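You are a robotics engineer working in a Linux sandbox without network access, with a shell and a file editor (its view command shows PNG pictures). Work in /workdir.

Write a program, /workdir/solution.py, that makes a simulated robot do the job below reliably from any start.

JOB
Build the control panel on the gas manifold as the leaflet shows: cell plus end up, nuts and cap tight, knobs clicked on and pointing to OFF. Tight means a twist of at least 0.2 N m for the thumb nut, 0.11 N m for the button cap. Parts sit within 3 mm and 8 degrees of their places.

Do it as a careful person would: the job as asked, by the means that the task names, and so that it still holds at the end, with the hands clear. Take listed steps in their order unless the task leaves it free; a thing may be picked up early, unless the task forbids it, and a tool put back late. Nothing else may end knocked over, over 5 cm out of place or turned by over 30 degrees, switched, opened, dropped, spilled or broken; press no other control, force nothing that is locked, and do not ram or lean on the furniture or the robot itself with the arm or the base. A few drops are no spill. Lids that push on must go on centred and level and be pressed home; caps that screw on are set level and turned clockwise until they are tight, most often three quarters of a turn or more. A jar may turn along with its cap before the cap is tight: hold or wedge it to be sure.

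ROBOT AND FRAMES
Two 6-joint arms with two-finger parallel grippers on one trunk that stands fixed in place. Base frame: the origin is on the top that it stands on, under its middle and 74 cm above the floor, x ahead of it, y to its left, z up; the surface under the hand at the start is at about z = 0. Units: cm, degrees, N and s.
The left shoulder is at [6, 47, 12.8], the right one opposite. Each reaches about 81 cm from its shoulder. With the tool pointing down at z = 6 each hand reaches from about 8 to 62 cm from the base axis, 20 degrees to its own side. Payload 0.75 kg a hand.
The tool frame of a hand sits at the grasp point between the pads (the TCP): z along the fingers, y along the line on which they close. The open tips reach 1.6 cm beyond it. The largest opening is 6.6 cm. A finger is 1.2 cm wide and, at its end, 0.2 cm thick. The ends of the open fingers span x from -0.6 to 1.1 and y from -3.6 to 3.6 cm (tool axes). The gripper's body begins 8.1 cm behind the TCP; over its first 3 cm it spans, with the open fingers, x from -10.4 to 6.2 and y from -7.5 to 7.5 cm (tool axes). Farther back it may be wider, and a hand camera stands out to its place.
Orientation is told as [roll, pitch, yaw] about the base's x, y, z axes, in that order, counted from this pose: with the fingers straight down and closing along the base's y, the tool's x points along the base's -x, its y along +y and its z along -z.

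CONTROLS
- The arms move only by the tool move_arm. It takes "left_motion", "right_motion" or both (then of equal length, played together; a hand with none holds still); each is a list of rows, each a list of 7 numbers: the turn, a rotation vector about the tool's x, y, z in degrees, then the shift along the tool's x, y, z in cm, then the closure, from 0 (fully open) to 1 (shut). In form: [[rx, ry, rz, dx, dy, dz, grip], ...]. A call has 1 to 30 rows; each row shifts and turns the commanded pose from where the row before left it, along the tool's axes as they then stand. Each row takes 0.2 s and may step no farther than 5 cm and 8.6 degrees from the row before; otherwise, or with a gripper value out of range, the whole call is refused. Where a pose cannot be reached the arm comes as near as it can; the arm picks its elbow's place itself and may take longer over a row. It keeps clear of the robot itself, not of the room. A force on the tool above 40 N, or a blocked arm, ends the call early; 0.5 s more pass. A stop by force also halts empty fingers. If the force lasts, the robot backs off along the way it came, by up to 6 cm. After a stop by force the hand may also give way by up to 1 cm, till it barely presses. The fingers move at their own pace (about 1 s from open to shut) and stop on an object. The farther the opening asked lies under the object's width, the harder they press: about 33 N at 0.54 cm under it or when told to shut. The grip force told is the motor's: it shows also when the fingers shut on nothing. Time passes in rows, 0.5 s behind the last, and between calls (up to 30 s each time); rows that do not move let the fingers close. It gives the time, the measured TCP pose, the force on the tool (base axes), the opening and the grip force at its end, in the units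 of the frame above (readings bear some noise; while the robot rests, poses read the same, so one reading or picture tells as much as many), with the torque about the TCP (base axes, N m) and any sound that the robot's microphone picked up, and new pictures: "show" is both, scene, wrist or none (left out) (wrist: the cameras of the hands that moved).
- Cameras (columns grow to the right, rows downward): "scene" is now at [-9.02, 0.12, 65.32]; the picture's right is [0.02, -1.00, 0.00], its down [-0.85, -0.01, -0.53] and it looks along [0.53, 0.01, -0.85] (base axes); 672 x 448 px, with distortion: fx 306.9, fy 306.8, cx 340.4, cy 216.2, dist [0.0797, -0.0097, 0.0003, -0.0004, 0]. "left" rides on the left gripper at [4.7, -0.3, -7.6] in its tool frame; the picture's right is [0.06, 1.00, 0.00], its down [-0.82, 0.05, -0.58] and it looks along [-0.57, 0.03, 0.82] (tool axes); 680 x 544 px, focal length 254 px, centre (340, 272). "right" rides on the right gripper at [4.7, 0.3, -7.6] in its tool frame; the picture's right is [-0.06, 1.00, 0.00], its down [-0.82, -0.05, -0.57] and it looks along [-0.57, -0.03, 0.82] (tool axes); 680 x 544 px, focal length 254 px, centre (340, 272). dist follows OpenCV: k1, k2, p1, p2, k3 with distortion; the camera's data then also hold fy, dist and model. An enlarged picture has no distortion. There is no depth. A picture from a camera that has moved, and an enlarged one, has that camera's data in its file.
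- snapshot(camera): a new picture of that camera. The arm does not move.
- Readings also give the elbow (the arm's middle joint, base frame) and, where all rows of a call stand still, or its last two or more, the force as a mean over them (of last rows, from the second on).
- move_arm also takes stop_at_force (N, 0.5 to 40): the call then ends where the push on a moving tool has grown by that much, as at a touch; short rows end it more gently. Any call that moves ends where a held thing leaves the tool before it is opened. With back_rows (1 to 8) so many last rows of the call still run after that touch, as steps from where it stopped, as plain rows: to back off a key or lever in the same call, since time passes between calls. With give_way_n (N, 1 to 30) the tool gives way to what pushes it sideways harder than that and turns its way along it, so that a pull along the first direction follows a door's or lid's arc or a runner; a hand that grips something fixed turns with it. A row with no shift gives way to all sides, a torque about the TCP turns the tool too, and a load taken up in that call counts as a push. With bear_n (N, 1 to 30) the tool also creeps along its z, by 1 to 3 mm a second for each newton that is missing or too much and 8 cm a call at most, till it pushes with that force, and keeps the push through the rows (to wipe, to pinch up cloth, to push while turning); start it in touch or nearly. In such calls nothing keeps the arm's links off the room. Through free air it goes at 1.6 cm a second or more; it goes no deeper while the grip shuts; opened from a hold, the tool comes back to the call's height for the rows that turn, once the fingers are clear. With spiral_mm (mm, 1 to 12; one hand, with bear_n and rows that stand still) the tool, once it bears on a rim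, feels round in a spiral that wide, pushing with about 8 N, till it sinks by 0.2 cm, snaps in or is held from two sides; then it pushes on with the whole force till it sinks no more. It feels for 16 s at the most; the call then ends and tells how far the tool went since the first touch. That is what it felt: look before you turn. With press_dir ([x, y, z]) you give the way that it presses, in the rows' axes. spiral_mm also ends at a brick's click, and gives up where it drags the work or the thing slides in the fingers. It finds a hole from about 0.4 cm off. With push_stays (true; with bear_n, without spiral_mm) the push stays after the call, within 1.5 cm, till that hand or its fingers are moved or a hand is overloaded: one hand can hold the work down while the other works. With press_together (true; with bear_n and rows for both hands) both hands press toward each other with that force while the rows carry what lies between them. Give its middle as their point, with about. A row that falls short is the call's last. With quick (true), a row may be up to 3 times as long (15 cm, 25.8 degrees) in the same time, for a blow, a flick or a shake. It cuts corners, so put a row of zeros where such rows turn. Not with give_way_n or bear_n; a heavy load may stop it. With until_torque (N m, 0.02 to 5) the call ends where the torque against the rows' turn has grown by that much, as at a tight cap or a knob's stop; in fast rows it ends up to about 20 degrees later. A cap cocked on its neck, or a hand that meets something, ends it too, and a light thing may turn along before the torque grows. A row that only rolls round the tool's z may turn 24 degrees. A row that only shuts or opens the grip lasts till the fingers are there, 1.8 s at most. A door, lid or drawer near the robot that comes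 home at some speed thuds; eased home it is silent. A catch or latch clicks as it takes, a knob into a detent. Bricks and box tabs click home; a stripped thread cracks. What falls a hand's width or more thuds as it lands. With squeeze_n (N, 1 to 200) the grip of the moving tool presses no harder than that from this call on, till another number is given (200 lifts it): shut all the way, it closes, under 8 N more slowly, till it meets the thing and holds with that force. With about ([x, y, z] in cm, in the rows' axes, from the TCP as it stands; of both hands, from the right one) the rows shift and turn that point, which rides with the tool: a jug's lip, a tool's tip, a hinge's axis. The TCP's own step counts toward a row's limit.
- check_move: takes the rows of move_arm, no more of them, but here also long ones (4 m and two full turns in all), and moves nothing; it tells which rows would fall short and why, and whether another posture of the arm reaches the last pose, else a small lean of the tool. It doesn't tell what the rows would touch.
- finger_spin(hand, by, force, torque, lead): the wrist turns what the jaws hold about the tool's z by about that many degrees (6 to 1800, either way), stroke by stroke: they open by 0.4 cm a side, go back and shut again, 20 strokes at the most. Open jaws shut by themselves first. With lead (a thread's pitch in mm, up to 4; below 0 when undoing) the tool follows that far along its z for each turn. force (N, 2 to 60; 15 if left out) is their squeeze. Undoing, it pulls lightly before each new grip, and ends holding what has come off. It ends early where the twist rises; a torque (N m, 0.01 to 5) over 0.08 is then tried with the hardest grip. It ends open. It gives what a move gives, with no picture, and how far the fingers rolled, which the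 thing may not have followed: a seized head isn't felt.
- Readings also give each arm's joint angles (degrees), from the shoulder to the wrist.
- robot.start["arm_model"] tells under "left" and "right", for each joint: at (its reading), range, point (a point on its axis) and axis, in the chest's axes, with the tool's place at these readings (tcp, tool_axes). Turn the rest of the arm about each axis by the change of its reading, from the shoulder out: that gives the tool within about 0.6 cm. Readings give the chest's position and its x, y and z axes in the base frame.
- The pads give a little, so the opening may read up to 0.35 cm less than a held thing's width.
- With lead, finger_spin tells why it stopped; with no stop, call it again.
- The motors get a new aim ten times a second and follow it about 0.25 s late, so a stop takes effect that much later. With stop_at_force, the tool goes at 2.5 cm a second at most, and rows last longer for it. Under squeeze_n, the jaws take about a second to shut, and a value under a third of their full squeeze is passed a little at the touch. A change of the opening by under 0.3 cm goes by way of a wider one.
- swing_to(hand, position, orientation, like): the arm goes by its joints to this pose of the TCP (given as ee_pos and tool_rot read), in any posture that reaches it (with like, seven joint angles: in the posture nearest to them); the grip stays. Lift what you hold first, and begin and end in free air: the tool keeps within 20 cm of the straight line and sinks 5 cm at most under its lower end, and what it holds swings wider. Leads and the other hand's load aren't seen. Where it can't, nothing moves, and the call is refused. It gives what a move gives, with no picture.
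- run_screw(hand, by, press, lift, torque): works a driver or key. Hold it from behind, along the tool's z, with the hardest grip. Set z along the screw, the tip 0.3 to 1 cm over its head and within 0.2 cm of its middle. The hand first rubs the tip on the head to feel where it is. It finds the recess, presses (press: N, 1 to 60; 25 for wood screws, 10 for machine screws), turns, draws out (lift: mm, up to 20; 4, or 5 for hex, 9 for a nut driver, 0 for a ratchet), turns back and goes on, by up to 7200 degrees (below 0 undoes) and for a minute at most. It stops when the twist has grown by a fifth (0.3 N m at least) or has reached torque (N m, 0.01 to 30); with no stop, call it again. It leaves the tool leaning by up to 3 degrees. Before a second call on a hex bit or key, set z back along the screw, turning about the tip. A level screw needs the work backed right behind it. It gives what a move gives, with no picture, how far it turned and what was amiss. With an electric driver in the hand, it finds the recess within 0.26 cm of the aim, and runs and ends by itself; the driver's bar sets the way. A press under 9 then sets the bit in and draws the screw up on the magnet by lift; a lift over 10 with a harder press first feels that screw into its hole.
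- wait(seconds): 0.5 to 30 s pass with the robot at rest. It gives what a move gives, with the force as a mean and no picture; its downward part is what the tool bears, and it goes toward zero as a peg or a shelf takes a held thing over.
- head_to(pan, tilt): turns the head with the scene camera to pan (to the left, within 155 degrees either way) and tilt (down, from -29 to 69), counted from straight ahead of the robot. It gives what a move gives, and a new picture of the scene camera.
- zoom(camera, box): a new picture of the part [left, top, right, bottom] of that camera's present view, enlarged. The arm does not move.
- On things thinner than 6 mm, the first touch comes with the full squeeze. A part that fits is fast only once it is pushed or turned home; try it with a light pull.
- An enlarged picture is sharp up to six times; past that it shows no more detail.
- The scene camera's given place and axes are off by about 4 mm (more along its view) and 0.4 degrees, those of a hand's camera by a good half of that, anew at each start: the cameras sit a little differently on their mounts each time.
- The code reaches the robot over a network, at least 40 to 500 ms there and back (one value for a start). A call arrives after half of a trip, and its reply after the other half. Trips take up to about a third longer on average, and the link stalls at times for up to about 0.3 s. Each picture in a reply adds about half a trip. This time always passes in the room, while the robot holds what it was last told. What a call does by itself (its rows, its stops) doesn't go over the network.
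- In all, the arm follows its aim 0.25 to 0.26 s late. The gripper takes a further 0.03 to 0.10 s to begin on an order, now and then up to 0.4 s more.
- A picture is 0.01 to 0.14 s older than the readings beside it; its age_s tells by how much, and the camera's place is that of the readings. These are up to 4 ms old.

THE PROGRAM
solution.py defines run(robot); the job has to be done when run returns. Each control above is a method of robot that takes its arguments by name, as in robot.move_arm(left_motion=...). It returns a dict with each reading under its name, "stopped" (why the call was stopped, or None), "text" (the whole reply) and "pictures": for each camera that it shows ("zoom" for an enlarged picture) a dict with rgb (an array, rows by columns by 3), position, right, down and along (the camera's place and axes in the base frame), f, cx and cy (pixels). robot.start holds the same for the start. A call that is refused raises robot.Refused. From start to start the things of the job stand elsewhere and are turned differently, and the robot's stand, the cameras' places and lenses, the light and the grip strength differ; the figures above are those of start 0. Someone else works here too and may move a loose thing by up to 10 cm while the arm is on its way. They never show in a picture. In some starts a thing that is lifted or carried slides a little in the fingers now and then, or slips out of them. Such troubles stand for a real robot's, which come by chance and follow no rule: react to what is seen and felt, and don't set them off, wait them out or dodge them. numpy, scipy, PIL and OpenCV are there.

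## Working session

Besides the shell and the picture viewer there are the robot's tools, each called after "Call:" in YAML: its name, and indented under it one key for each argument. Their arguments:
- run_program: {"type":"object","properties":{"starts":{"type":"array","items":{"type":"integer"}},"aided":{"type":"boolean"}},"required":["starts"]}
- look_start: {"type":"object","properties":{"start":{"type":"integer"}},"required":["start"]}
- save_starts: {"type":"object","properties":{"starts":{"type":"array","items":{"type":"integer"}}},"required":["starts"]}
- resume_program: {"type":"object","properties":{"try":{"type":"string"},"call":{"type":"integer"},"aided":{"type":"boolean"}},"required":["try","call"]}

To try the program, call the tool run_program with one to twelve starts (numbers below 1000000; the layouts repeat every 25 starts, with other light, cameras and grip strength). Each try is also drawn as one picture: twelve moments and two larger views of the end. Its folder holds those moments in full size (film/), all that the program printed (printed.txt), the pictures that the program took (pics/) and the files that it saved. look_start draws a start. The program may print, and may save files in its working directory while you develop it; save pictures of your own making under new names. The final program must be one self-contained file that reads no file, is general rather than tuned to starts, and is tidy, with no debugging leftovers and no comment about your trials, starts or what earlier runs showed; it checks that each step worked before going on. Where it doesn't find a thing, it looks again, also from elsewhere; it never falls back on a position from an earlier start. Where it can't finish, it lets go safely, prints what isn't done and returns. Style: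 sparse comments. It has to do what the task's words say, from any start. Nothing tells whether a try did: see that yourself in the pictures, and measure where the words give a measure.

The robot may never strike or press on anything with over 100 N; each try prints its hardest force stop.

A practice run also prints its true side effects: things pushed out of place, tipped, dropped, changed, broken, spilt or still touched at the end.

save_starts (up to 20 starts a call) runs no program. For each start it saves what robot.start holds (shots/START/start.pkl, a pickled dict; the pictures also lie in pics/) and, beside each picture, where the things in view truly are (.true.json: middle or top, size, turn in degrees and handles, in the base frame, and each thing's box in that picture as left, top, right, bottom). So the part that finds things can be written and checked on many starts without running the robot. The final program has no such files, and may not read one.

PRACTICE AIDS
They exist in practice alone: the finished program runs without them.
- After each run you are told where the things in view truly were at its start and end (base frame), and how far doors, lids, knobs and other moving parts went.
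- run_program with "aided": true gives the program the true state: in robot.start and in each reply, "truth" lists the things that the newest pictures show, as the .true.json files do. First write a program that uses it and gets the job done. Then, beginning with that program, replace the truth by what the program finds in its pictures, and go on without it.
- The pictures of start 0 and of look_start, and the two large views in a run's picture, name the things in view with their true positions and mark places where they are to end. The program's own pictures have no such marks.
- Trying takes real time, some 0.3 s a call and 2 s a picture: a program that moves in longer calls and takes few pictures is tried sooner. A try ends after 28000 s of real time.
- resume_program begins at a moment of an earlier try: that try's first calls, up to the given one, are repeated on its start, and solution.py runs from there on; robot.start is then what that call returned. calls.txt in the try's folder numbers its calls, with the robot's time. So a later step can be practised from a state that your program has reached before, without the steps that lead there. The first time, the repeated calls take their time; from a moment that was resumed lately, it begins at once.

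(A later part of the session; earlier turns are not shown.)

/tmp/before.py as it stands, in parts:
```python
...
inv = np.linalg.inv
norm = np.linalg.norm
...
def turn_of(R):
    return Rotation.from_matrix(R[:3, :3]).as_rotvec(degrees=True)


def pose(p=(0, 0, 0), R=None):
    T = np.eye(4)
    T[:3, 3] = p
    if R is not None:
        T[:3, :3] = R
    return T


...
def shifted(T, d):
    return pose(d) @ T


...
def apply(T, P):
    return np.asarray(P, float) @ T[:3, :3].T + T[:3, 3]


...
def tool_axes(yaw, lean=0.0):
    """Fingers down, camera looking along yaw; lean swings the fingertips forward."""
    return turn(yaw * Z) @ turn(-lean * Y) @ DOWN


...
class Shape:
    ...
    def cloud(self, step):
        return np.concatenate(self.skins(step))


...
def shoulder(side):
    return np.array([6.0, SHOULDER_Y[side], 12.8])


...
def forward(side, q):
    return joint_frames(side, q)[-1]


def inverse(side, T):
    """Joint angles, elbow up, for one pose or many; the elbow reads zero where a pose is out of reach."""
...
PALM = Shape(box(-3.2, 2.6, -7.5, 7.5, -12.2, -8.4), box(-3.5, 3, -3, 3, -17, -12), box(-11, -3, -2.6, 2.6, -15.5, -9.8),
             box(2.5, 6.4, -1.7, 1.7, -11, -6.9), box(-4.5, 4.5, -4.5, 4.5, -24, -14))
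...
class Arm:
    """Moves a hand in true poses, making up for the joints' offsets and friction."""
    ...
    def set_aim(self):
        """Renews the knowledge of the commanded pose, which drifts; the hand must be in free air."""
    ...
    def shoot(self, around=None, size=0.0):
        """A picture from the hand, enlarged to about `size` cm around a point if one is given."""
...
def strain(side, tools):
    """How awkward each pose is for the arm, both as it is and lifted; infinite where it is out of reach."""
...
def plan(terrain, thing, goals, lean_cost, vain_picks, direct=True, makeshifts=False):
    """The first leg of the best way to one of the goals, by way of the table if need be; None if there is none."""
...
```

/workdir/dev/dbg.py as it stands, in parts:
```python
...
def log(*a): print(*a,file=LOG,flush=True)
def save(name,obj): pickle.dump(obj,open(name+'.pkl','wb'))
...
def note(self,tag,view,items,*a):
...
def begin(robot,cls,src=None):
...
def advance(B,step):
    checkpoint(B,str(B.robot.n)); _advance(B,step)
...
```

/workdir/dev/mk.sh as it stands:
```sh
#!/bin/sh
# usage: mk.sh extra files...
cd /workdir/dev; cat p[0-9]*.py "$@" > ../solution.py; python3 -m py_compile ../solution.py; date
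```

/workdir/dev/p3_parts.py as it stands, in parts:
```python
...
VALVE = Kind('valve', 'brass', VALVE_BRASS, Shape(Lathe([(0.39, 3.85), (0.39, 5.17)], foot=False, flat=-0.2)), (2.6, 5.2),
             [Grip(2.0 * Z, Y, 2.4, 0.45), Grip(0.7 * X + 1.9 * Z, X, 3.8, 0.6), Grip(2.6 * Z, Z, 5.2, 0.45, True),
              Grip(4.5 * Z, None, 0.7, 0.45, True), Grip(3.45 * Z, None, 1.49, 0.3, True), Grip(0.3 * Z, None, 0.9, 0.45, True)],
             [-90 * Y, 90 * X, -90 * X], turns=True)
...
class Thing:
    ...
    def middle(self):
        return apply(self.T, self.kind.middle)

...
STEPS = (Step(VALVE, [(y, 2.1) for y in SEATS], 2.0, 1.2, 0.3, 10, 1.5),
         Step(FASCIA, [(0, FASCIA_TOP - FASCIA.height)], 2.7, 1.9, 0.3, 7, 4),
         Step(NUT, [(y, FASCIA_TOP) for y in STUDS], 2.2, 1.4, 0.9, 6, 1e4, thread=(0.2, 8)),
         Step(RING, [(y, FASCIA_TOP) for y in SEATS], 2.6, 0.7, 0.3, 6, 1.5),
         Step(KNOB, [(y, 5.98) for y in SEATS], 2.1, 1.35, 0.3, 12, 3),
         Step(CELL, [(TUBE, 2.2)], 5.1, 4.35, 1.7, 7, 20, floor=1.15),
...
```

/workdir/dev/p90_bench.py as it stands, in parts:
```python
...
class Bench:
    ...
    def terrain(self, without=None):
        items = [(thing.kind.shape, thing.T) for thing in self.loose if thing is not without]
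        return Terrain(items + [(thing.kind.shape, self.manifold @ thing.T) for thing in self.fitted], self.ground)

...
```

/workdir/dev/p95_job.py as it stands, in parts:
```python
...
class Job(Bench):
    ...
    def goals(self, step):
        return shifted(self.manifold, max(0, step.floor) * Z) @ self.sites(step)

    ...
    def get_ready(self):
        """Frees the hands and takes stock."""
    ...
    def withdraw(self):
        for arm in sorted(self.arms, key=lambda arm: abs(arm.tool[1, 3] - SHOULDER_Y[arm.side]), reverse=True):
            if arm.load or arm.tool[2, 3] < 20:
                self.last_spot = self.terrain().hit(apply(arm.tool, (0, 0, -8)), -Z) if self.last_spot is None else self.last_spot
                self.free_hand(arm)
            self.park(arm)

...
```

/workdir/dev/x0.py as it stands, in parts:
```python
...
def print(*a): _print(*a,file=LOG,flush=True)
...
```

```bash
cd /workdir/dev
for s in 106 116 114; do echo "=== $s"; grep -v "  step " ../runs/031_start$s/log.txt | grep -n "TROUBLE" -B6 -A5 | cut -c1-230 | head -42; done
```

```text
=== 106
194- 927.4     PLAN dial ring left [30.31 31.35  0.6 ] 1.0 -> None width 4.8 lean 0
195- 934.3 #095 look dial ring 1.6 [ 0.06 -0.18 -0.1   0.   -0.   -0.33]
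196- 938.3 #096 look dial ring 1.67 [-0.01 -0.05  0.01  0.   -0.   -0.  ]
197- 943.4     grip [-0.1  -0.02 -0.07] 4.62 32.9 [-1.1  0.3  7.5]
198- 944.9 #097 hand 0.93 [ 0.02  0.01  0.01 -0.01 -0.27 -0.  ] 4.62
199-       call 583 move_arm {} {'stopped': 'stopped in row 11 (left hand): the held thing left the tool; the commanded pose is now the measured one'}
200: 948.1     TROUBLE stopped in row 11 (left hand): the held thing left the tool; the commanded pose is now the measured one 
201- 973.5 #098 locate dial ring 1.89 [34.98 18.71  5.07] [ 0.02  0.01 -1.  ] 4.44
202- 973.5 #099 locate dial ring 1.89 [34.98 18.71  5.07] [ 0.02  0.01 -1.  ] 4.44
203- 973.5 #100 locate dial ring 1.89 [34.98 18.71  5.07] [ 0.02  0.01 -1.  ] 4.44
204-   LOOSE [('ring', 35, 19, 1.9, -1.0), ('knob', 45, 36, 1.9), ('knob', 54, 40, 1.9), ('knob', 14, 23, 1.8), ('cap', 45, 2, 1.8), ('knob', 47, 50, 1.8), ('ring', 30, 31, 1.6), ('cell', 12, -7, 1.2)]
205- 986.3 #101 scene
--
217-1034.8 #108 hand 0.88 [ 0.   -0.   -0.    0.07  0.05 -0.01] 4.67
218-1034.8     inserted dial ring [ 0.08 -0.13 -0.05 -0.03 -0.33 -0.02] []
219-1039.6     relaxed -0.05 [ 0.07 -0.11 -0.05  0.05 -0.26 -0.03] [ 0.2 -0.3  3.4]
220-1042.6 #109 site 0.69 [ 0.06 -0.1  -0.02 -0.07 -0.23 -0.02]
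221-1042.6 #110 fitted dial ring 0.88 [ 0.02  0.01  0.02 -0.25 -0.19 -0.  ]
222-ck 638
223:1042.6     TROUBLE no dial ring can be taken 
224-   LOOSE [('ring', 35, 19, 1.9, -1.0), ('knob', 45, 36, 1.9), ('knob', 54, 40, 1.9), ('knob', 14, 23, 1.8), ('cap', 45, 2, 1.8), ('knob', 47, 50, 1.8), ('cell', 12, -7, 1.2)]
225-1052.4 #111 scene
226-ck 646
227:1052.4     TROUBLE no dial ring can be taken 
228-   LOOSE [('ring', 35, 19, 1.9, -1.0), ('knob', 45, 36, 1.9), ('knob', 54, 40, 1.9), ('cap', 45, 2, 1.8), ('knob', 47, 50, 1.8), ('knob', 14, 23, 1.8), ('cell', 12, -7, 1.2)]
229-1052.4 #112 scene
230-ck 651
231:1052.4     TROUBLE no dial ring can be taken 
232-   LOOSE [('ring', 35, 19, 1.9, -1.0), ('knob', 45, 36, 1.9), ('knob', 54, 40, 1.9), ('knob', 14, 23, 1.8), ('cap', 45, 2, 1.8), ('knob', 47, 50, 1.8), ('cell', 12, -7, 1.2)]
233-1052.4 #113 scene
234-ck 656
235:1052.4     TROUBLE no dial ring can be taken 
236-   LOOSE [('ring', 35, 19, 1.9, -1.0), ('knob', 45, 36, 1.9), ('knob', 54, 40, 1.9), ('knob', 14, 23, 1.8), ('cap', 45, 2, 1.8), ('knob', 47, 50, 1.8), ('cell', 12, -7, 1.2)]
237-1052.4 #114 scene
238-ck 661
239:1052.4     TROUBLE no dial ring can be taken 
240-   LOOSE [('ring', 35, 19, 1.9, -1.0), ('knob', 45, 36, 1.9), ('knob', 54, 40, 1.9), ('knob', 14, 23, 1.8), ('cap', 45, 2, 1.8), ('knob', 47, 50, 1.8), ('cell', 12, -7, 1.2)]
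241-1052.4 #115 scene
242-ck 666
243:1052.4     TROUBLE no dial ring can be taken 
244-   LOOSE [('ring', 35, 19, 1.9, -1.0), ('knob', 45, 36, 1.9), ('knob', 54, 40, 1.8), ('knob', 14, 23, 1.8), ('cap', 45, 2, 1.8), ('knob', 47, 50, 1.8), ('cell', 12, -7, 1.2)]
245-1052.4 #116 scene
=== 116
3-   LOOSE [('fascia', 29, 3, 1.4), ('cap', 52, -33, 1.9), ('knob', 51, 27, 1.9), ('knob', 48, 4, 1.8), ('nut', 48, -8, 1.8), ('nut', 19, -34, 1.8), ('knob', 45, 38, 1.8), ('knob', 16, 16, 1.8), ('cell', 34, -42, 1.7), ('valve', 6
4-ck 45
5-  89.7     PLAN valve right [ 67.89 -23.49   2.6 ] 1.0 -> (array([17.7,  0.9,  0. ]), np.float64(1.0)) width 0.7 lean 37
6- 120.4 #001 look valve 1.77 [-0.49  0.37 -0.17 -0.   -0.    0.3 ]
7- 125.4 #002 look valve 1.72 [-0.05 -0.01 -0.05 -0.   -0.   -0.48]
8- 128.7     grip [-0.13  0.05 -0.19] 0.0 25.9 [-1.7  0.5  0.7]
9: 128.7     TROUBLE the grip missed the valve 
10-   LOOSE [('fascia', 29, 3, 1.4), ('cap', 52, -33, 1.9), ('knob', 51, 27, 1.9), ('nut', 48, -8, 1.9), ('knob', 48, 4, 1.8), ('nut', 19, -34, 1.8), ('knob', 45, 38, 1.8), ('knob', 16, 16, 1.8), ('cell', 34, -42, 1.7), ('ring', 1
11- 137.0 #003 scene
12-ck 61
13- 137.0     PLAN valve right [ 45.87 -41.3    2.6 ] 1.0 -> None width 2.4 lean 0
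14- 160.5 #004 look valve 1.67 [-0.03  0.64 -0.22  0.   -0.   92.  ]
--
64- 319.9 #031 hand 0.95 [-0.02 -0.   -0.02  0.08 -0.86 -0.02] 2.31
65- 319.9     inserted valve [ 0.01 -0.02 -0.2   0.03  0.25  0.1 ] []
66- 327.8     relaxed -0.2 [ 0.01 -0.05 -0.19 -0.05  0.37  0.34] [0.6 0.6 3. ]
67- 330.6 #032 site 0.84 [-0.08 -0.04 -0.2  -0.17  0.49  0.23]
68- 330.6 #033 fitted valve 0.94 [ 0.05  0.03 -0.16  0.24 -0.34  0.19]
69-ck 193
70: 330.6     TROUBLE the valve cannot be taken as it seems to lie 
71-   LOOSE [('fascia', 29, 3, 1.4), ('cap', 52, -33, 1.9), ('knob', 51, 27, 1.9), ('nut', 48, -8, 1.8), ('knob', 48, 4, 1.8), ('knob', 45, 38, 1.8), ('nut', 19, -34, 1.8), ('knob', 16, 16, 1.8), ('cell', 34, -42, 1.7), ('ring', 8
72- 343.6 #034 scene
73-ck 203
74: 343.6     TROUBLE the valve cannot be taken as it seems to lie 
75-   LOOSE [('fascia', 29, 3, 1.4), ('cap', 52, -33, 1.9), ('knob', 51, 27, 1.9), ('nut', 48, -8, 1.8), ('knob', 48, 4, 1.8), ('nut', 19, -34, 1.8), ('knob', 45, 38, 1.8), ('knob', 16, 16, 1.8), ('cell', 34, -42, 1.7), ('ring', 1
76- 343.6 #035 scene
77- 387.0 #036 locate valve 1.69 [ 70.74 -22.74   0.91] [-0.03 -0.93 -0.35] -0.38
78- 387.0 #037 locate valve 1.69 [ 70.74 -22.74   0.91] [-0.03 -0.93 -0.35] -0.38
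79- 387.0 #038 locate valve 1.69 [ 70.74 -22.74   0.91] [-0.03 -0.93 -0.35] -0.38
80-ck 217
81: 387.0     TROUBLE no valve can be taken 
82-   LOOSE [('valve', 71, -23, 1.7, -0.4), ('fascia', 29, 3, 1.4), ('cap', 52, -33, 1.9), ('knob', 51, 27, 1.9), ('nut', 48, -8, 1.8), ('knob', 48, 4, 1.8), ('nut', 19, -34, 1.8), ('knob', 45, 38, 1.8), ('knob', 16, 16, 1.8), ('c
83- 401.6 #039 scene
84-ck 226
85: 401.6     TROUBLE no valve can be taken 
86-   LOOSE [('valve', 71, -23, 1.7, -0.4), ('fascia', 29, 3, 1.4), ('knob', 51, 27, 1.9), ('cap', 52, -33, 1.9), ('nut', 48, -8, 1.9), ('knob', 48, 4, 1.8), ('nut', 19, -34, 1.8), ('knob', 45, 38, 1.8), ('knob', 16, 16, 1.8), ('c
87- 401.6 #040 scene
88-ck 232
89: 401.6     TROUBLE no valve can be taken 
90-   LOOSE [('valve', 71, -23, 1.7, -0.4), ('fascia', 29, 3, 1.4), ('knob', 51, 27, 1.9), ('cap', 52, -33, 1.9), ('nut', 48, -8, 1.8), ('knob', 48, 4, 1.8), ('nut', 19, -34, 1.8), ('knob', 45, 38, 1.8), ('knob', 16, 16, 1.8), ('c
91- 401.6 #041 scene
92-ck 238
=== 114
119- 723.5 #059 site 0.92 [-0.08 -0.01 -0.09 -0.24 -0.01 -0.2 ]
120- 723.5 #060 fitted thumb nut 0.97 [ 0.02 -0.15  0.21  0.05 -0.19 -0.  ]
121-ck 364
122- 723.5     PLAN thumb nut right [ 27.57 -42.92   0.85] 1.0 -> (array([21.9, -0.1,  0. ]), np.float64(1.0)) width 2.5 lean 0
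123- 732.3 #061 look thumb nut 1.91 [ 0.08  0.58  0.18 -0.   -0.   -4.97]
124- 736.9 #062 look thumb nut 0.0 [-0.18  0.6  -0.03  0.   -0.   -0.  ]
125: 736.9     TROUBLE the thumb nut is not where it was 
126-   LOOSE [('nut', 18, -43, 1.9), ('cap', 48, -39, 1.9), ('knob', 26, 46, 1.9), ('knob', 42, 11, 1.8), ('knob', 43, 22, 1.8), ('knob', 40, 38, 1.8), ('cell', 48, 0, 1.7), ('ring', 11, 20, 1.6), ('ring', 18, 33, 1.6), ('ring', 4
127- 745.3 #063 scene
128-ck 378
129: 745.3     TROUBLE the thumb nut cannot be taken as it seems to lie 
130-   LOOSE [('knob', 43, 22, 1.9), ('knob', 26, 46, 1.8), ('knob', 42, 11, 1.8), ('cap', 48, -39, 1.8), ('knob', 40, 38, 1.8), ('cell', 48, 0, 1.6), ('ring', 11, 20, 1.6), ('ring', 18, 33, 1.6), ('ring', 41, 54, 1.5), ('ring', 5
131- 745.3 #064 scene
132- 797.3 #065 locate thumb nut 1.88 [ 17.76 -42.63   0.85] [ 0.01 -0.02  1.  ] -0.02
133- 797.3 #066 locate thumb nut 1.88 [ 17.76 -42.63   0.85] [ 0.01 -0.02  1.  ] -0.02
134- 797.3 #067 locate thumb nut 1.88 [ 17.76 -42.63   0.85] [ 0.01 -0.02  1.  ] -0.02
135-ck 393
136- 797.3     PLAN thumb nut right [ 17.76 -42.63   0.85] 1.0 -> (array([21.9, -0.1,  0. ]), np.float64(1.0)) width 2.5 lean 33
137- 810.5 #068 look thumb nut 1.86 [ 0.03  0.06  0.13  0.   -0.    0.91]
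138-       call 397 move_arm {'stop_at_force': 16} {'right hand out of reach, approached as far as the arm can': "row 1 (row 1: the arm would meet the robot's body; short by 0.9 cm and 1.0 degrees)"}
139: 812.8     TROUBLE right hand out of reach, approached as far as the arm can 
140-   LOOSE [('nut', 18, -43, 2.9), ('knob', 42, 11, 1.8), ('knob', 43, 22, 1.8), ('knob', 26, 46, 1.8), ('cap', 48, -39, 1.8), ('knob', 40, 38, 1.8), ('cell', 48, 0, 1.7), ('ring', 11, 20, 1.6), ('ring', 18, 33, 1.6), ('ring', 4
141- 821.8 #069 scene
142-ck 406
143- 821.8     PLAN thumb nut right [ 17.79 -42.57   0.98] 1.0 -> (array([21.9, -0.1,  0. ]), np.float64(1.0)) width 2.5 lean 33
144- 841.7 #070 look thumb nut 1.87 [ 0.03 -0.    0.03  0.   -0.    0.29]
145-       call 410 move_arm {'stop_at_force': 16} {'right hand out of reach, approached as far as the arm can': "row 1 (row 1: the arm would meet the robot's body; short by 0.7 cm and 1.0 degrees)"}
146: 843.9     TROUBLE right hand out of reach, approached as far as the arm can 
147-   LOOSE [('nut', 18, -43, 3.9), ('knob', 43, 22, 1.8), ('knob', 42, 11, 1.8), ('knob', 26, 46, 1.8), ('cap', 48, -39, 1.8), ('knob', 40, 38, 1.8), ('cell', 48, 0, 1.8), ('ring', 11, 20, 1.6), ('ring', 18, 33, 1.6), ('ring', 5
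148- 853.0 #071 scene
149-ck 419
150- 853.0     PLAN thumb nut right [ 17.82 -42.57   1.02] 1.0 -> (array([21.9, -0.1,  0. ]), np.float64(1.0)) width 2.5 lean 33
151- 872.5 #072 look thumb nut 1.87 [-0.03  0.    0.02  0.    0.    0.06]
152-       call 423 move_arm {'stop_at_force': 16} {'right hand out of reach, approached as far as the arm can': "row 1 (row 1: the arm would meet the robot's body; short by 0.8 cm and 1.0 degrees)"}
153: 874.6     TROUBLE right hand out of reach, approached as far as the arm can 
154-   LOOSE [('nut', 18, -43, 4.9), ('cap', 48, -39, 1.9), ('knob', 26, 46, 1.9), ('knob', 42, 11, 1.8), ('knob', 43, 22, 1.8), ('knob', 40, 38, 1.8), ('cell', 48, 0, 1.7), ('ring', 11, 20, 1.6), ('ring', 18, 33, 1.6), ('ring', 4
155- 883.4 #073 scene
156-ck 432
157- 883.4     PLAN thumb nut right [ 17.78 -42.56   1.03] 1.0 -> (array([21.9, -0.1,  0. ]), np.float64(1.0)) width 2.5 lean 33
158- 902.8 #074 look thumb nut 1.86 [ 0.03 -0.01 -0.04  0.    0.    0.26]
159-       call 436 move_arm {'stop_at_force': 16} {'right hand out of reach, approached as far as the arm can': "row 1 (row 1: the arm would meet the robot's body; short by 0.7 cm and 1.0 degrees)"}
160: 904.9     TROUBLE right hand out of reach, approached as far as the arm can 
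```

```bash
cd /workdir/dev; grep -v "  step " ../runs/031_start112/log.txt | grep -v LOOSE | awk '/TROUBLE.*row 1 \(left/{f=1} f' | cut -c1-250 | head -48; echo ...; grep -v "  step " ../runs/031_start112/log.txt | grep "TROUBLE.*row 1 (left" -B10 | cut -c1-200
```

```text
 550.2     TROUBLE stopped in row 1 (left hand): the held thing left the tool; the commanded pose is now the measured one 
 560.0 #047 scene
 597.4 #048 locate valve 1.78 [25.37 20.87  2.31] [-0.57  0.18  0.8 ] 0.01
 597.4 #049 locate valve 1.78 [25.37 20.87  2.31] [-0.57  0.18  0.8 ] 0.01
 597.4 #050 locate valve 1.78 [25.37 20.87  2.31] [-0.57  0.18  0.8 ] 0.01
ck 292
 597.4     PLAN valve left [25.37 20.87  2.31] 0.8 -> None width 2.4 lean 23
 609.9 #051 look valve 1.58 [ 0.04 -0.03 -0.08  0.   -0.    0.03]
 614.0 #052 look valve 1.63 [-0.01 -0.01 -0.01  0.   -0.    0.08]
 619.8     grip [-0.1  -0.03 -0.05] 2.31 28.4 [ 3.3 -2.3  4.5]
 621.5 #053 hand 0.81 [ 0.01  0.01 -0.04  0.12 -0.02  0.17] 2.31
 627.6 #054 hand 0.85 [ 0.    0.01 -0.03 -0.03 -0.26  0.28] 2.31
 627.6 #055 site 0.72 [ 0.04 -0.03  0.05 -0.   -0.16  0.05]
 635.7 #056 hand 0.85 [ 0.   -0.01  0.08  0.08  0.73 -0.22] 2.31
 635.7     hover [ 0.09  0.13  0.11  0.22 -0.92 -0.18] [ 0.3 -0.9  1.4]
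 653.1     lowered [ 0.1  -0.05 -0.09 -0.03  0.36 -0.12] [-1.6  1.1 13.8] 11 2
 653.1 #057 hand 0.85 [-0.03  0.01 -0.06  0.02 -0.59  0.08] 2.31
 653.1     inserted valve [ 0.11 -0.05 -0.03 -0.02 -0.23 -0.21] []
 657.3     relaxed -0.03 [ 0.12 -0.04 -0.02 -0.12 -0.33 -0.24] [-1.2  1.8  2.9]
 660.9 #058 site 0.8 [ 0.    0.02  0.02 -0.   -0.13  0.1 ]
 660.9 #059 fitted valve 0.87 [ 0.11 -0.06 -0.06  0.11 -0.05 -0.23]
ck 328
 660.9     PLAN fascia left [13.42  5.35  0.9 ] 1.0 -> None width 6.0 lean 0
 667.4 #060 look fascia 1.86 [0.15 0.3  0.02 0.   0.   0.01]
 672.0 #061 look fascia 1.83 [ 0.    0.01 -0.01  0.    0.    0.02]
 682.8     grip [ 0.1   0.02 -0.09] 5.98 27.5 [-0.2 -2.   0.4]
 684.6 #062 hand 0.99 [-0.09  0.01 -0.01 -0.06 -0.33  0.05] 5.98
 690.2 #063 hand 0.92 [ 0.02  0.    0.01  0.06 -0.04  0.01] 5.98
 690.2 #064 site 0.83 [-0.05 -0.02  0.01 -0.04  0.04 -0.08]
 697.8 #065 hand 0.96 [-0.02 -0.    0.01  0.02 -0.03 -0.03] 5.98
 697.8     hover [ 0.1   0.03  0.44  0.03 -0.25 -0.15] [ 3.6 -5.2 -3.3]
 716.4     lowered [-0.01 -0.04 -0.   -0.64  0.08  0.03] [-0.3 -0.6 11. ] 12 1
 716.4 #066 hand 0.96 [ 0.02  0.   -0.03 -0.32  0.51  0.01] 5.98
 716.4     inserted fascia [-0.01 -0.02  0.03 -0.13 -0.24  0.02] []
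 720.8     relaxed 0.03 [-0.01 -0.02  0.03 -0.23 -0.24  0.01] [-0.6  0.2  2.1]
 724.3 #067 site 0.87 [ 0.04 -0.04 -0.    0.09  0.06 -0.28]
 724.3 #068 fitted fascia 0.93 [-0.07  0.01  0.07  0.05 -0.3   0.24]
ck 368
 731.9     PLAN thumb nut right [ 39.74 -41.76   0.85] 1.0 -> None width 2.5 lean 0
 736.5 #069 look thumb nut 1.91 [ 0.36  0.41  0.15  0.   -0.   -0.  ]
 740.9 #070 look thumb nut 1.91 [-0.05 -0.02 -0.06 -0.   -0.    0.  ]
 751.3     grip [-0.02 -0.02 -0.2 ] 2.35 28.2 [ 0.3 -0.9  2.3]
 753.0 #071 hand 1.0 [ 0.03  0.01  0.21  0.36  2.16 -0.1 ] 2.35
 761.9 #072 hand 0.99 [-0.03  0.    0.01 -0.14 -0.48  0.04] 2.35
 761.9 #073 site 0.73 [-0.04 -0.1  -0.01  0.04 -0.17  0.  ]
 767.9 #074 hand 0.98 [-0.01  0.    0.02 -0.15  0.07  0.03] 2.35
 767.9     hover [-0.18  0.01 -0.03  0.24  0.18 -0.03] [-0.2 -0.8  1.5]
 785.2     lowered [ 0.23  0.22  1.22  0.53 -0.36  0.15] [-1.  -1.3 10.3] 9 4
...
 506.9 #042 hand 0.85 [-0.04  0.01  0.04 -0.08 -0.51  0.1 ] 3.71
 513.3     lowered [ 0.13 -0.    0.24 -0.47 -0.46 -0.75] [-2.8  4.1  9.4] 3 0
 527.4 #043 look valve 1.75 [ 0.02  0.02  0.01  0.   -0.   -0.91]
ck 262
 527.4     PLAN valve left [24.26 21.92  2.61] 1.0 -> None width 2.4 lean 0
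 535.2 #044 look valve 1.72 [-0.07 -0.04 -0.02  0.    0.   -0.2 ]
 540.2 #045 look valve 1.74 [-0.01  0.    0.02  0.    0.    0.06]
 546.0     grip [ 0.1   0.01 -0.05] 2.31 28.2 [ 0.9 -0.5  5. ]
 547.7 #046 hand 0.58 [-0.9   0.05  1.15 -1.43 -1.95  8.79] 0.31
       call 273 move_arm {} {'stopped': 'stopped in row 1 (left hand): the held thing left the tool; the commanded pose is now the measured one'}
 550.2     TROUBLE stopped in row 1 (left hand): the held thing left the tool; the commanded pose is now the measured one 
```

```bash
cd /workdir/dev; cat mont.py; python3 - <<'E'
from PIL import Image
ims=[Image.open('../runs/031_start116/n%03d.jpg'%n).resize((510,408)) for n in (1,2,36)]+[Image.open('../runs/029_start41/n002.jpg').resize((510,408))]
M=Image.new('RGB',(1020,816))
for i,im in enumerate(ims): M.paste(im,(i%2*510,i//2*408))
M.save('/tmp/a.png')
E
for r in 025_start16 029_start41 030_start66 031_start116; do grep -v "  step " ../runs/$r/log.txt | grep -A6 "PLAN valve right \[ 6[678]" | cut -c1-170; done
```

```text
import sys, numpy as np
from PIL import Image, ImageDraw
def mont(files,cols,scale=1.0,out='/tmp/a.png'):
    ims=[Image.open(f).convert('RGB') if isinstance(f,str) else Image.fromarray(f) for f in files]
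    w=int(max(i.width for i in ims)*scale);h=int(max(i.height for i in ims)*scale)
    rows=(len(ims)+cols-1)//cols
    M=Image.new('RGB',(w*cols,h*rows))
    for k,i in enumerate(ims):
        i=i.resize((int(i.width*scale),int(i.height*scale)),Image.LANCZOS)
        if isinstance(files[k],str): ImageDraw.Draw(i).text((3,3),files[k].split('/')[-1],fill=(255,255,0))
        M.paste(i,(k%cols*w,k//cols*h))
    M.save(out)
if __name__=='__main__':
    mont(sys.argv[3:],int(sys.argv[1]),float(sys.argv[2]))
 170.6     PLAN valve right [ 66.97 -22.99   2.6 ] 1.0 -> (array([17.9,  0.9,  0. ]), np.float64(1.0)) cost 11.7 width 0.7 lean 45
 180.3 #010 look valve 1.79 [ 0.32 -0.28 -0.18 -0.    0.    0.43]
 184.9 #011 look valve 1.71 [-0.09 -0.03  0.02 -0.    0.   -0.82]
 194.9     grip [-0.06  0.07 -0.11] 1.38 22.8 [ 3.2  1.3 -0.1]
 196.7 #012 hand 0.81 [-0.01  0.06  0.   -0.11  0.62  1.78] 1.38
 206.7 #013 hand 0.89 [ 0.02  0.02  0.01 -1.13  0.79 -0.58] 1.38
 215.6     lowered [-0.18  0.33 -0.29  0.4   0.07  0.29] [ 0.7 -1.2  5.8] 5
  93.0     PLAN valve right [ 67.45 -23.13   2.6 ] 1.0 -> (array([17.7,  0.7,  0. ]), np.float64(1.0)) cost 10.1 width 0.7 lean 37
 121.5 #001 look valve 1.74 [-0.13  0.12 -0.16 -0.    0.    0.01]
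 126.4 #002 look valve 1.72 [-0.05 -0.03 -0.01  0.    0.   -0.32]
 130.0     grip [0.16 0.02 0.04] 0.59 32.6 [2.5 1.5 5.2]
 131.6 #003 hand 0.38 [ 0.01  0.04  0.08 -0.39  3.1  -1.21] 0.56
 131.6     TROUBLE the valve does not sit well in the hand
 137.7 #004 hand 0.39 [ 0.01  0.04  0.12 -0.22  3.4  -0.86] 0.56
--
 438.8     PLAN valve right [ 68.57 -24.46   1.84] 0.8 -> (array([17.7,  0.7,  0. ]), np.float64(1.0)) cost 13.4 width 0.7 lean 28
 444.8 #045 look valve 0.95 [-0.29 -0.21  0.02 -0.    0.    5.33]
 449.0 #046 look valve 0.96 [-0.16 -0.04  0.28 -0.    0.    3.56]
 452.5     grip [ 0.02 -0.03  0.  ] 0.66 33.4 [-0.8  1.   4.5]
 454.0 #047 hand 0.47 [-0.11 -0.    0.24  0.58  4.93  0.89] 0.66
 454.0     TROUBLE the valve does not sit well in the hand
 463.3 #048 hand 0.51 [-0.1   0.    0.24  0.47  4.83  0.21] 0.66
 164.4     PLAN valve right [ 67.7  -23.39   2.6 ] 1.0 -> (array([17.7,  0.9,  0. ]), np.float64(1.0)) cost 10.6 width 0.7 lean 41
 176.2 #012 look valve 1.75 [-0.34  0.27 -0.2  -0.   -0.    0.64]
 181.2 #013 look valve 1.7 [-0.06 -0.07  0.03 -0.    0.   -0.32]
 190.1     grip [0.16 0.   0.1 ] 0.55 33.0 [ 4.4  1.7 -0.1]
 191.6 #014 hand 0.36 [-0.03  0.05  0.04 -0.49  0.84 -1.35] 0.55
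 201.1 #015 hand 0.39 [ 0.    0.04  0.16 -0.01  1.61 -0.52] 0.55
 209.2     lowered [ 0.08  0.15 -0.13  0.7  -0.05  0.16] [ 1.1 -2.   6.8] 5 0
  89.7     PLAN valve right [ 67.89 -23.49   2.6 ] 1.0 -> (array([17.7,  0.9,  0. ]), np.float64(1.0)) width 0.7 lean 37
 120.4 #001 look valve 1.77 [-0.49  0.37 -0.17 -0.   -0.    0.3 ]
 125.4 #002 look valve 1.72 [-0.05 -0.01 -0.05 -0.   -0.   -0.48]
 128.7     grip [-0.13  0.05 -0.19] 0.0 25.9 [-1.7  0.5  0.7]
 128.7     TROUBLE the grip missed the valve 
   LOOSE [('fascia', 29, 3, 1.4), ('cap', 52, -33, 1.9), ('knob', 51, 27, 1.9), ('nut', 48, -8, 1.9), ('knob', 48, 4, 1.8), ('nut', 19, -34, 1.8), ('knob', 45, 38, 1.8), 
 137.0 #003 scene
```

View /tmp/a.png

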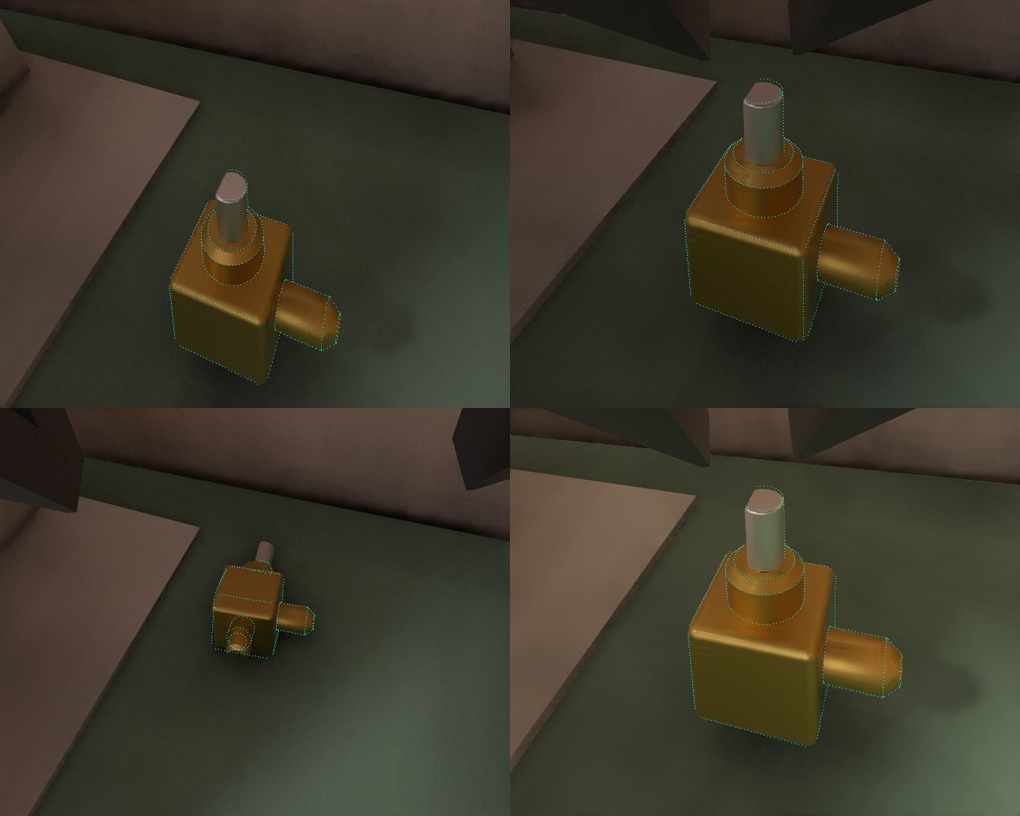

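```bash
cd /workdir/dev; grep -v "  step " ../runs/031_start112/log.txt | grep -v LOOSE | grep "TROUBLE.*row 5 (left" -B22 -A26 | cut -c1-200; grep -v "  step " ../runs/031_start112/log.txt | grep -v LOOSE | grep "TROUBLE the knob is not in" -B16 -A3 | cut -c1-160
```

```text
1083.5     inserted thumb nut [-0.1  -0.05  0.69 -2.04 -0.69 -1.2 ] []
1087.8     relaxed 0.69 [-0.11 -0.05  0.69 -2.14 -0.67 -1.1 ] [3.6 3.1 2.3]
1092.4     stroke 0 149 0.04 False [-0.04 -0.02  1.68] 2.35
1108.3     stroke 1 149 -0.01 False [0.01 0.01 0.93] 2.35
1124.3     stroke 2 150 0.01 False [-0.01 -0.01  1.21] 2.52
1136.6     stroke 3 150 0.02 False [ 0.11 -0.02  1.14] 2.35
1148.6     stroke 4 150 0.02 False [-0.03 -0.01  1.11] 2.52
1163.4     stroke 5 149 0.02 False [ 0.1  -0.03  1.04] 2.35
1175.4     stroke 6 150 0.02 False [-0.01 -0.02  1.01] 2.52
1187.8     stroke 7 138 -0.14 True [0.03 0.01 0.99] 2.35
1214.4     wrench 42 0.42 []
1218.0 #096 site 0.91 [ 0.02  0.02  0.05 -0.28  0.26 -0.02]
1218.0 #097 fitted thumb nut 0.99 [-0.11 -0.06  0.34  0.24  0.07 -0.  ]
ck 607
1218.0     PLAN dial ring left [17.89 42.67  0.6 ] 1.0 -> None width 4.8 lean 30
1225.6 #098 look dial ring 1.63 [ 0.21 -0.32 -0.06 -0.   -0.   -0.01]
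1229.8 #099 look dial ring 1.65 [ 0.01  0.03  0.01 -0.   -0.    0.  ]
1236.3     grip [-0.08 -0.04 -0.06] 4.69 27.9 [ 1.7 -0.1  1.4]
1238.0 #100 hand 0.97 [0.07 0.02 0.01 0.04 0.   0.15] 4.69
1245.2 #101 hand 0.77 [ -0.32   0.04  -0.24  -1.23 -39.49  -2.99] 4.62
1245.2 #102 site 0.74 [-0.05 -0.1   0.04 -0.1  -0.13  0.03]
       call 630 move_arm {'stop_at_force': 16} {'stopped': "stopped in row 5 (left hand): the force on the tool changed by as much as was asked; the commanded pose now lies on the row's line, as far a
1261.9     TROUBLE stopped in row 5 (left hand): the force on the tool changed by as much as was asked; the commanded pose now lies on the row's line, as far along as the tool got 
       call 633 move_arm {} {'stopped': 'stopped in row 23 (left hand): the force on the tool passed its limit at 51 N (the readings are from after the stop); the commanded pose is now the measured on
1271.1     TROUBLE setting down stopped in row 23 (left hand): the force on the tool passed its limit at 51 N (the readings are from after the stop); the commanded pose is now the measured one
       call 634 move_arm {'stop_at_force': 10} {'stopped': "stopped in row 3 (left hand): the force on the tool changed by as much as was asked; the commanded pose now lies on the row's line, as far a
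1300.9 #103 locate dial ring 0.0 [35.86 11.26  4.61] [-0.87  0.01 -0.48] 2.31
1300.9 #104 locate dial ring 0.0 [35.86 11.26  4.61] [-0.87  0.01 -0.48] 2.31
1300.9 #105 locate dial ring 0.0 [35.86 11.26  4.61] [-0.87  0.01 -0.48] 2.31
1313.8 #106 scene
ck 651
1313.8     PLAN dial ring left [18.29 41.96  0.6 ] 1.0 -> None width 4.8 lean 22
1328.0 #107 look dial ring 1.54 [ 0.23 -0.31 -0.06 -0.   -0.   -0.  ]
1332.2 #108 look dial ring 1.69 [-0.01  0.02  0.01 -0.   -0.   -0.  ]
1345.4     grip [-0.09 -0.11 -0.04] 4.69 27.5 [ 1.6 -1.4  0. ]
1347.1 #109 hand 0.99 [ 0.06  0.02 -0.02 -0.   -0.14  0.  ] 4.69
1354.4 #110 hand 0.96 [ 0.01 -0.    0.01  0.18  0.96  0.58] 4.69
1354.4 #111 site 0.73 [ 0.01 -0.11  0.02 -0.06  0.17 -0.03]
1360.8 #112 hand 0.95 [-0.01 -0.   -0.   -0.02 -0.59 -0.08] 4.69
1360.8     hover [-0.    0.1   0.07  0.36  0.64  0.05] [ 0.9 -0.7  2.2]
1377.1     lowered [ 0.06 -0.04 -0.05 -0.13 -0.73 -0.14] [ 3.8 -3.  12.5] 11 0
1377.1 #113 hand 0.97 [ 0.    0.    0.   -0.02  0.56 -0.05] 4.69
1377.1     inserted dial ring [ 0.05 -0.04 -0.05  0.28 -0.36 -0.09] []
1381.4     relaxed -0.05 [ 0.    0.01 -0.05  0.36 -0.29 -0.09] [ 0.2 -0.6  0.5]
1384.9 #114 site 0.8 [ 0.02 -0.09  0.06 -0.04  0.02  0.05]
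1384.9 #115 fitted dial ring 0.83 [-0.02 -0.02  0.1   0.68  0.2   0.  ]
ck 691
1384.9     PLAN dial ring left [23.69 34.8   0.6 ] 1.0 -> None width 4.8 lean 0
1390.6 #116 look dial ring 1.59 [ 0.17 -0.23 -0.05 -0.    0.   -3.21]
1850.2 #175 site 0.69 [ 0.06  0.05 -0.02 -0.06  0.01 -0.04]
1856.8 #176 hand 0.83 [-0.01  0.   -0.02  0.07 -1.94  3.16] 3.57
1856.8     hover [ 0.01  0.   -0.13  1.89  0.17  2.91] [ 4.  -5.4  1.2]
1874.3     lowered [ 0.08 -0.37  1.22 -0.79 -0.87 -0.02] [ 1.  -1.4 13.1] 9 3
1874.3 #177 hand 0.84 [ 0.08 -0.01 -0.02  0.6   3.58  0.68] 3.57
       call 990 move_arm {'bear_n': 12, 'spiral_mm': 3} {'stopped': 'stopped in row 2 (left hand): it sank and bears again, or is held from two sides; the comma
1879.0 #178 hand 0.8 [ 0.04 -0.   -0.09 -0.69 -0.15 -5.42] 3.57
1879.0     felt [-0.05 -0.19  0.15  2.68 -0.06  4.68] ['snap'] [-0.7  2.1  0.8]
1879.0     inserted knob [-0.05 -0.19  0.15  2.68 -0.06  4.68] ['snap']
1879.0     relaxed 0.15 [-0.05 -0.19  0.15  2.68 -0.06  4.68] [-0.7  2.1  0.8]
1883.5 #179 site 0.79 [-0.06 -0.05  0.05  0.05  0.09 -0.07]
1883.5 #180 fitted knob 0.9 [0.03 0.07 0.01 0.35 1.03 3.92]
1897.2 #181 site 0.61 [-0.   -0.23 -0.14  0.05  0.28  0.05]
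1897.2 #182 fitted knob 0.66 [-0.11 -0.06  0.55 -0.94  0.71 10.66]
1902.7 #183 site 0.66 [-0.12  0.07 -0.15  0.    0.22  0.05]
1902.7 #184 fitted knob 0.9 [ 0.11 -0.08 -0.11 -0.07 -0.85  5.39]
1902.7     TROUBLE the knob is not in its place 
1928.7 #185 locate knob 1.84 [35.15 -1.46  7.14] [-0.05 -0.03  1.  ] 5.73
1928.7 #186 locate knob 1.84 [35.15 -1.46  7.14] [-0.05 -0.03  1.  ] 5.73
1928.7 #187 locate knob 1.84 [35.15 -1.46  7.14] [-0.05 -0.03  1.  ] 5.73
```

```bash
cd /workdir/dev; python3 - <<'E'
from PIL import Image
ims=[Image.open('../runs/031_start112/n%03d.jpg'%n).resize((510,408)) for n in (100,101,102)]
M=Image.new('RGB',(1530,408))
for i,im in enumerate(ims): M.paste(im,(i*510,0))
M.save('/tmp/a.png')
E
sed -n 620,636p ../runs/031_start112/calls.txt | tr '\n' ';'; ls ../runs/031_start112/film | tr '\n' ' '
```

```text
620 1245.2 s swing_to;621 1245.8 s zoom;622 1247.5 s zoom;623 1250.6 s move_arm;624 1252.0 s move_arm;625 1253.3 s move_arm;626 1254.7 s move_arm;627 1256.0 s move_arm;628 1257.4 s move_arm;629 1258.8 s move_arm;630 1261.9 s move_arm;631 1264.0 s move_arm;632 1265.2 s swing_to;633 1271.1 s move_arm;634 1272.7 s move_arm;635 1274.1 s move_arm;636 1276.5 s move_arm;00_0s.png 01_49s.png 02_103s.png 03_238s.png 04_384s.png 05_563s.png 06_774s.png 07_953s.png 08_1175s.png 09_1619s.png 10_1997s.png 11_2353s.png 
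```

View /tmp/a.png

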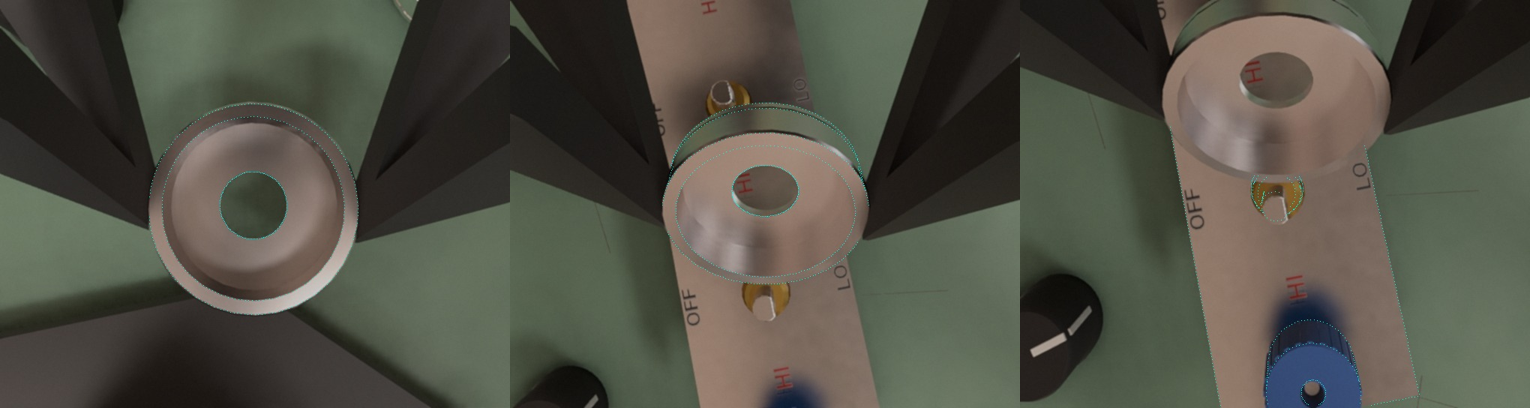

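```bash
cd /workdir/dev; cat > e10.py <<'E'
def long_row(side,a,b):
    step=inv(forward(side,a))@forward(side,b); return [*map(float,turn_of(step)),*map(float,step[:3,3]),0.4]
def run(robot):
    B=begin(robot,Job); B.get_ready(); arm=B.arms[1]; arm.set_aim()
    rng=np.random.default_rng(int(abs(B.manifold[0,3])*1e6)%100000); data=[]
    far=[t for t in B.loose if t.kind is VALVE and t.middle[0]>62]
    sw=Arm.set_width
    def set_width(a,width,squeeze=200):
        if width==0: B.note('before',a.shoot(apply(a.tool,1.3*Z),9),[(VALVE.shape,far[0].T)],a.force)
        sw(a,width,squeeze)
        if width==0: B.note('after',a.shoot(apply(a.tool,1.3*Z),9),[],a.width)
    Arm.set_width=set_width
    B.next_leg=lambda step:(far[0],plan(B.terrain(far[0]),far[0],B.goals(step),1.5,[]))
    try: B.advance(STEPS[0])
    except Trouble as e: log('TROUBLE',e); print(e)
    B.withdraw(); arm.set_aim()
    while len(data)<130:
        r,a=rng.uniform(10,21),np.radians(rng.uniform(-30,100))
        R=tool_axes(rng.uniform(0,360),rng.uniform(-50,50))
        T=pose(shoulder('right')*(1,1,0)+(r*np.cos(a),r*np.sin(a),rng.uniform(1.5,4)),R)
        if not np.isfinite(strain('right',T[None])[0]): continue
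        near=norm(apply(T,PALM.cloud(2.0))[:,:2]-shoulder('right')[:2],axis=1).min()
        if not 7<near<13.5: continue
        q,up=inverse('right',T),inverse('right',shifted(T,6*Z))
        try: rep=robot.check_move(right_motion=[long_row('right',arm.aim,up),long_row('right',up,q)])
        except robot.Refused as e: rep={'refused':str(e)}
        data.append((T,{k:v for k,v in rep.items() if k!='pictures'}))
    save('probe',data)
E
./mk.sh dbg.py e10.py
```

```text
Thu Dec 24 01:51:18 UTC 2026
```

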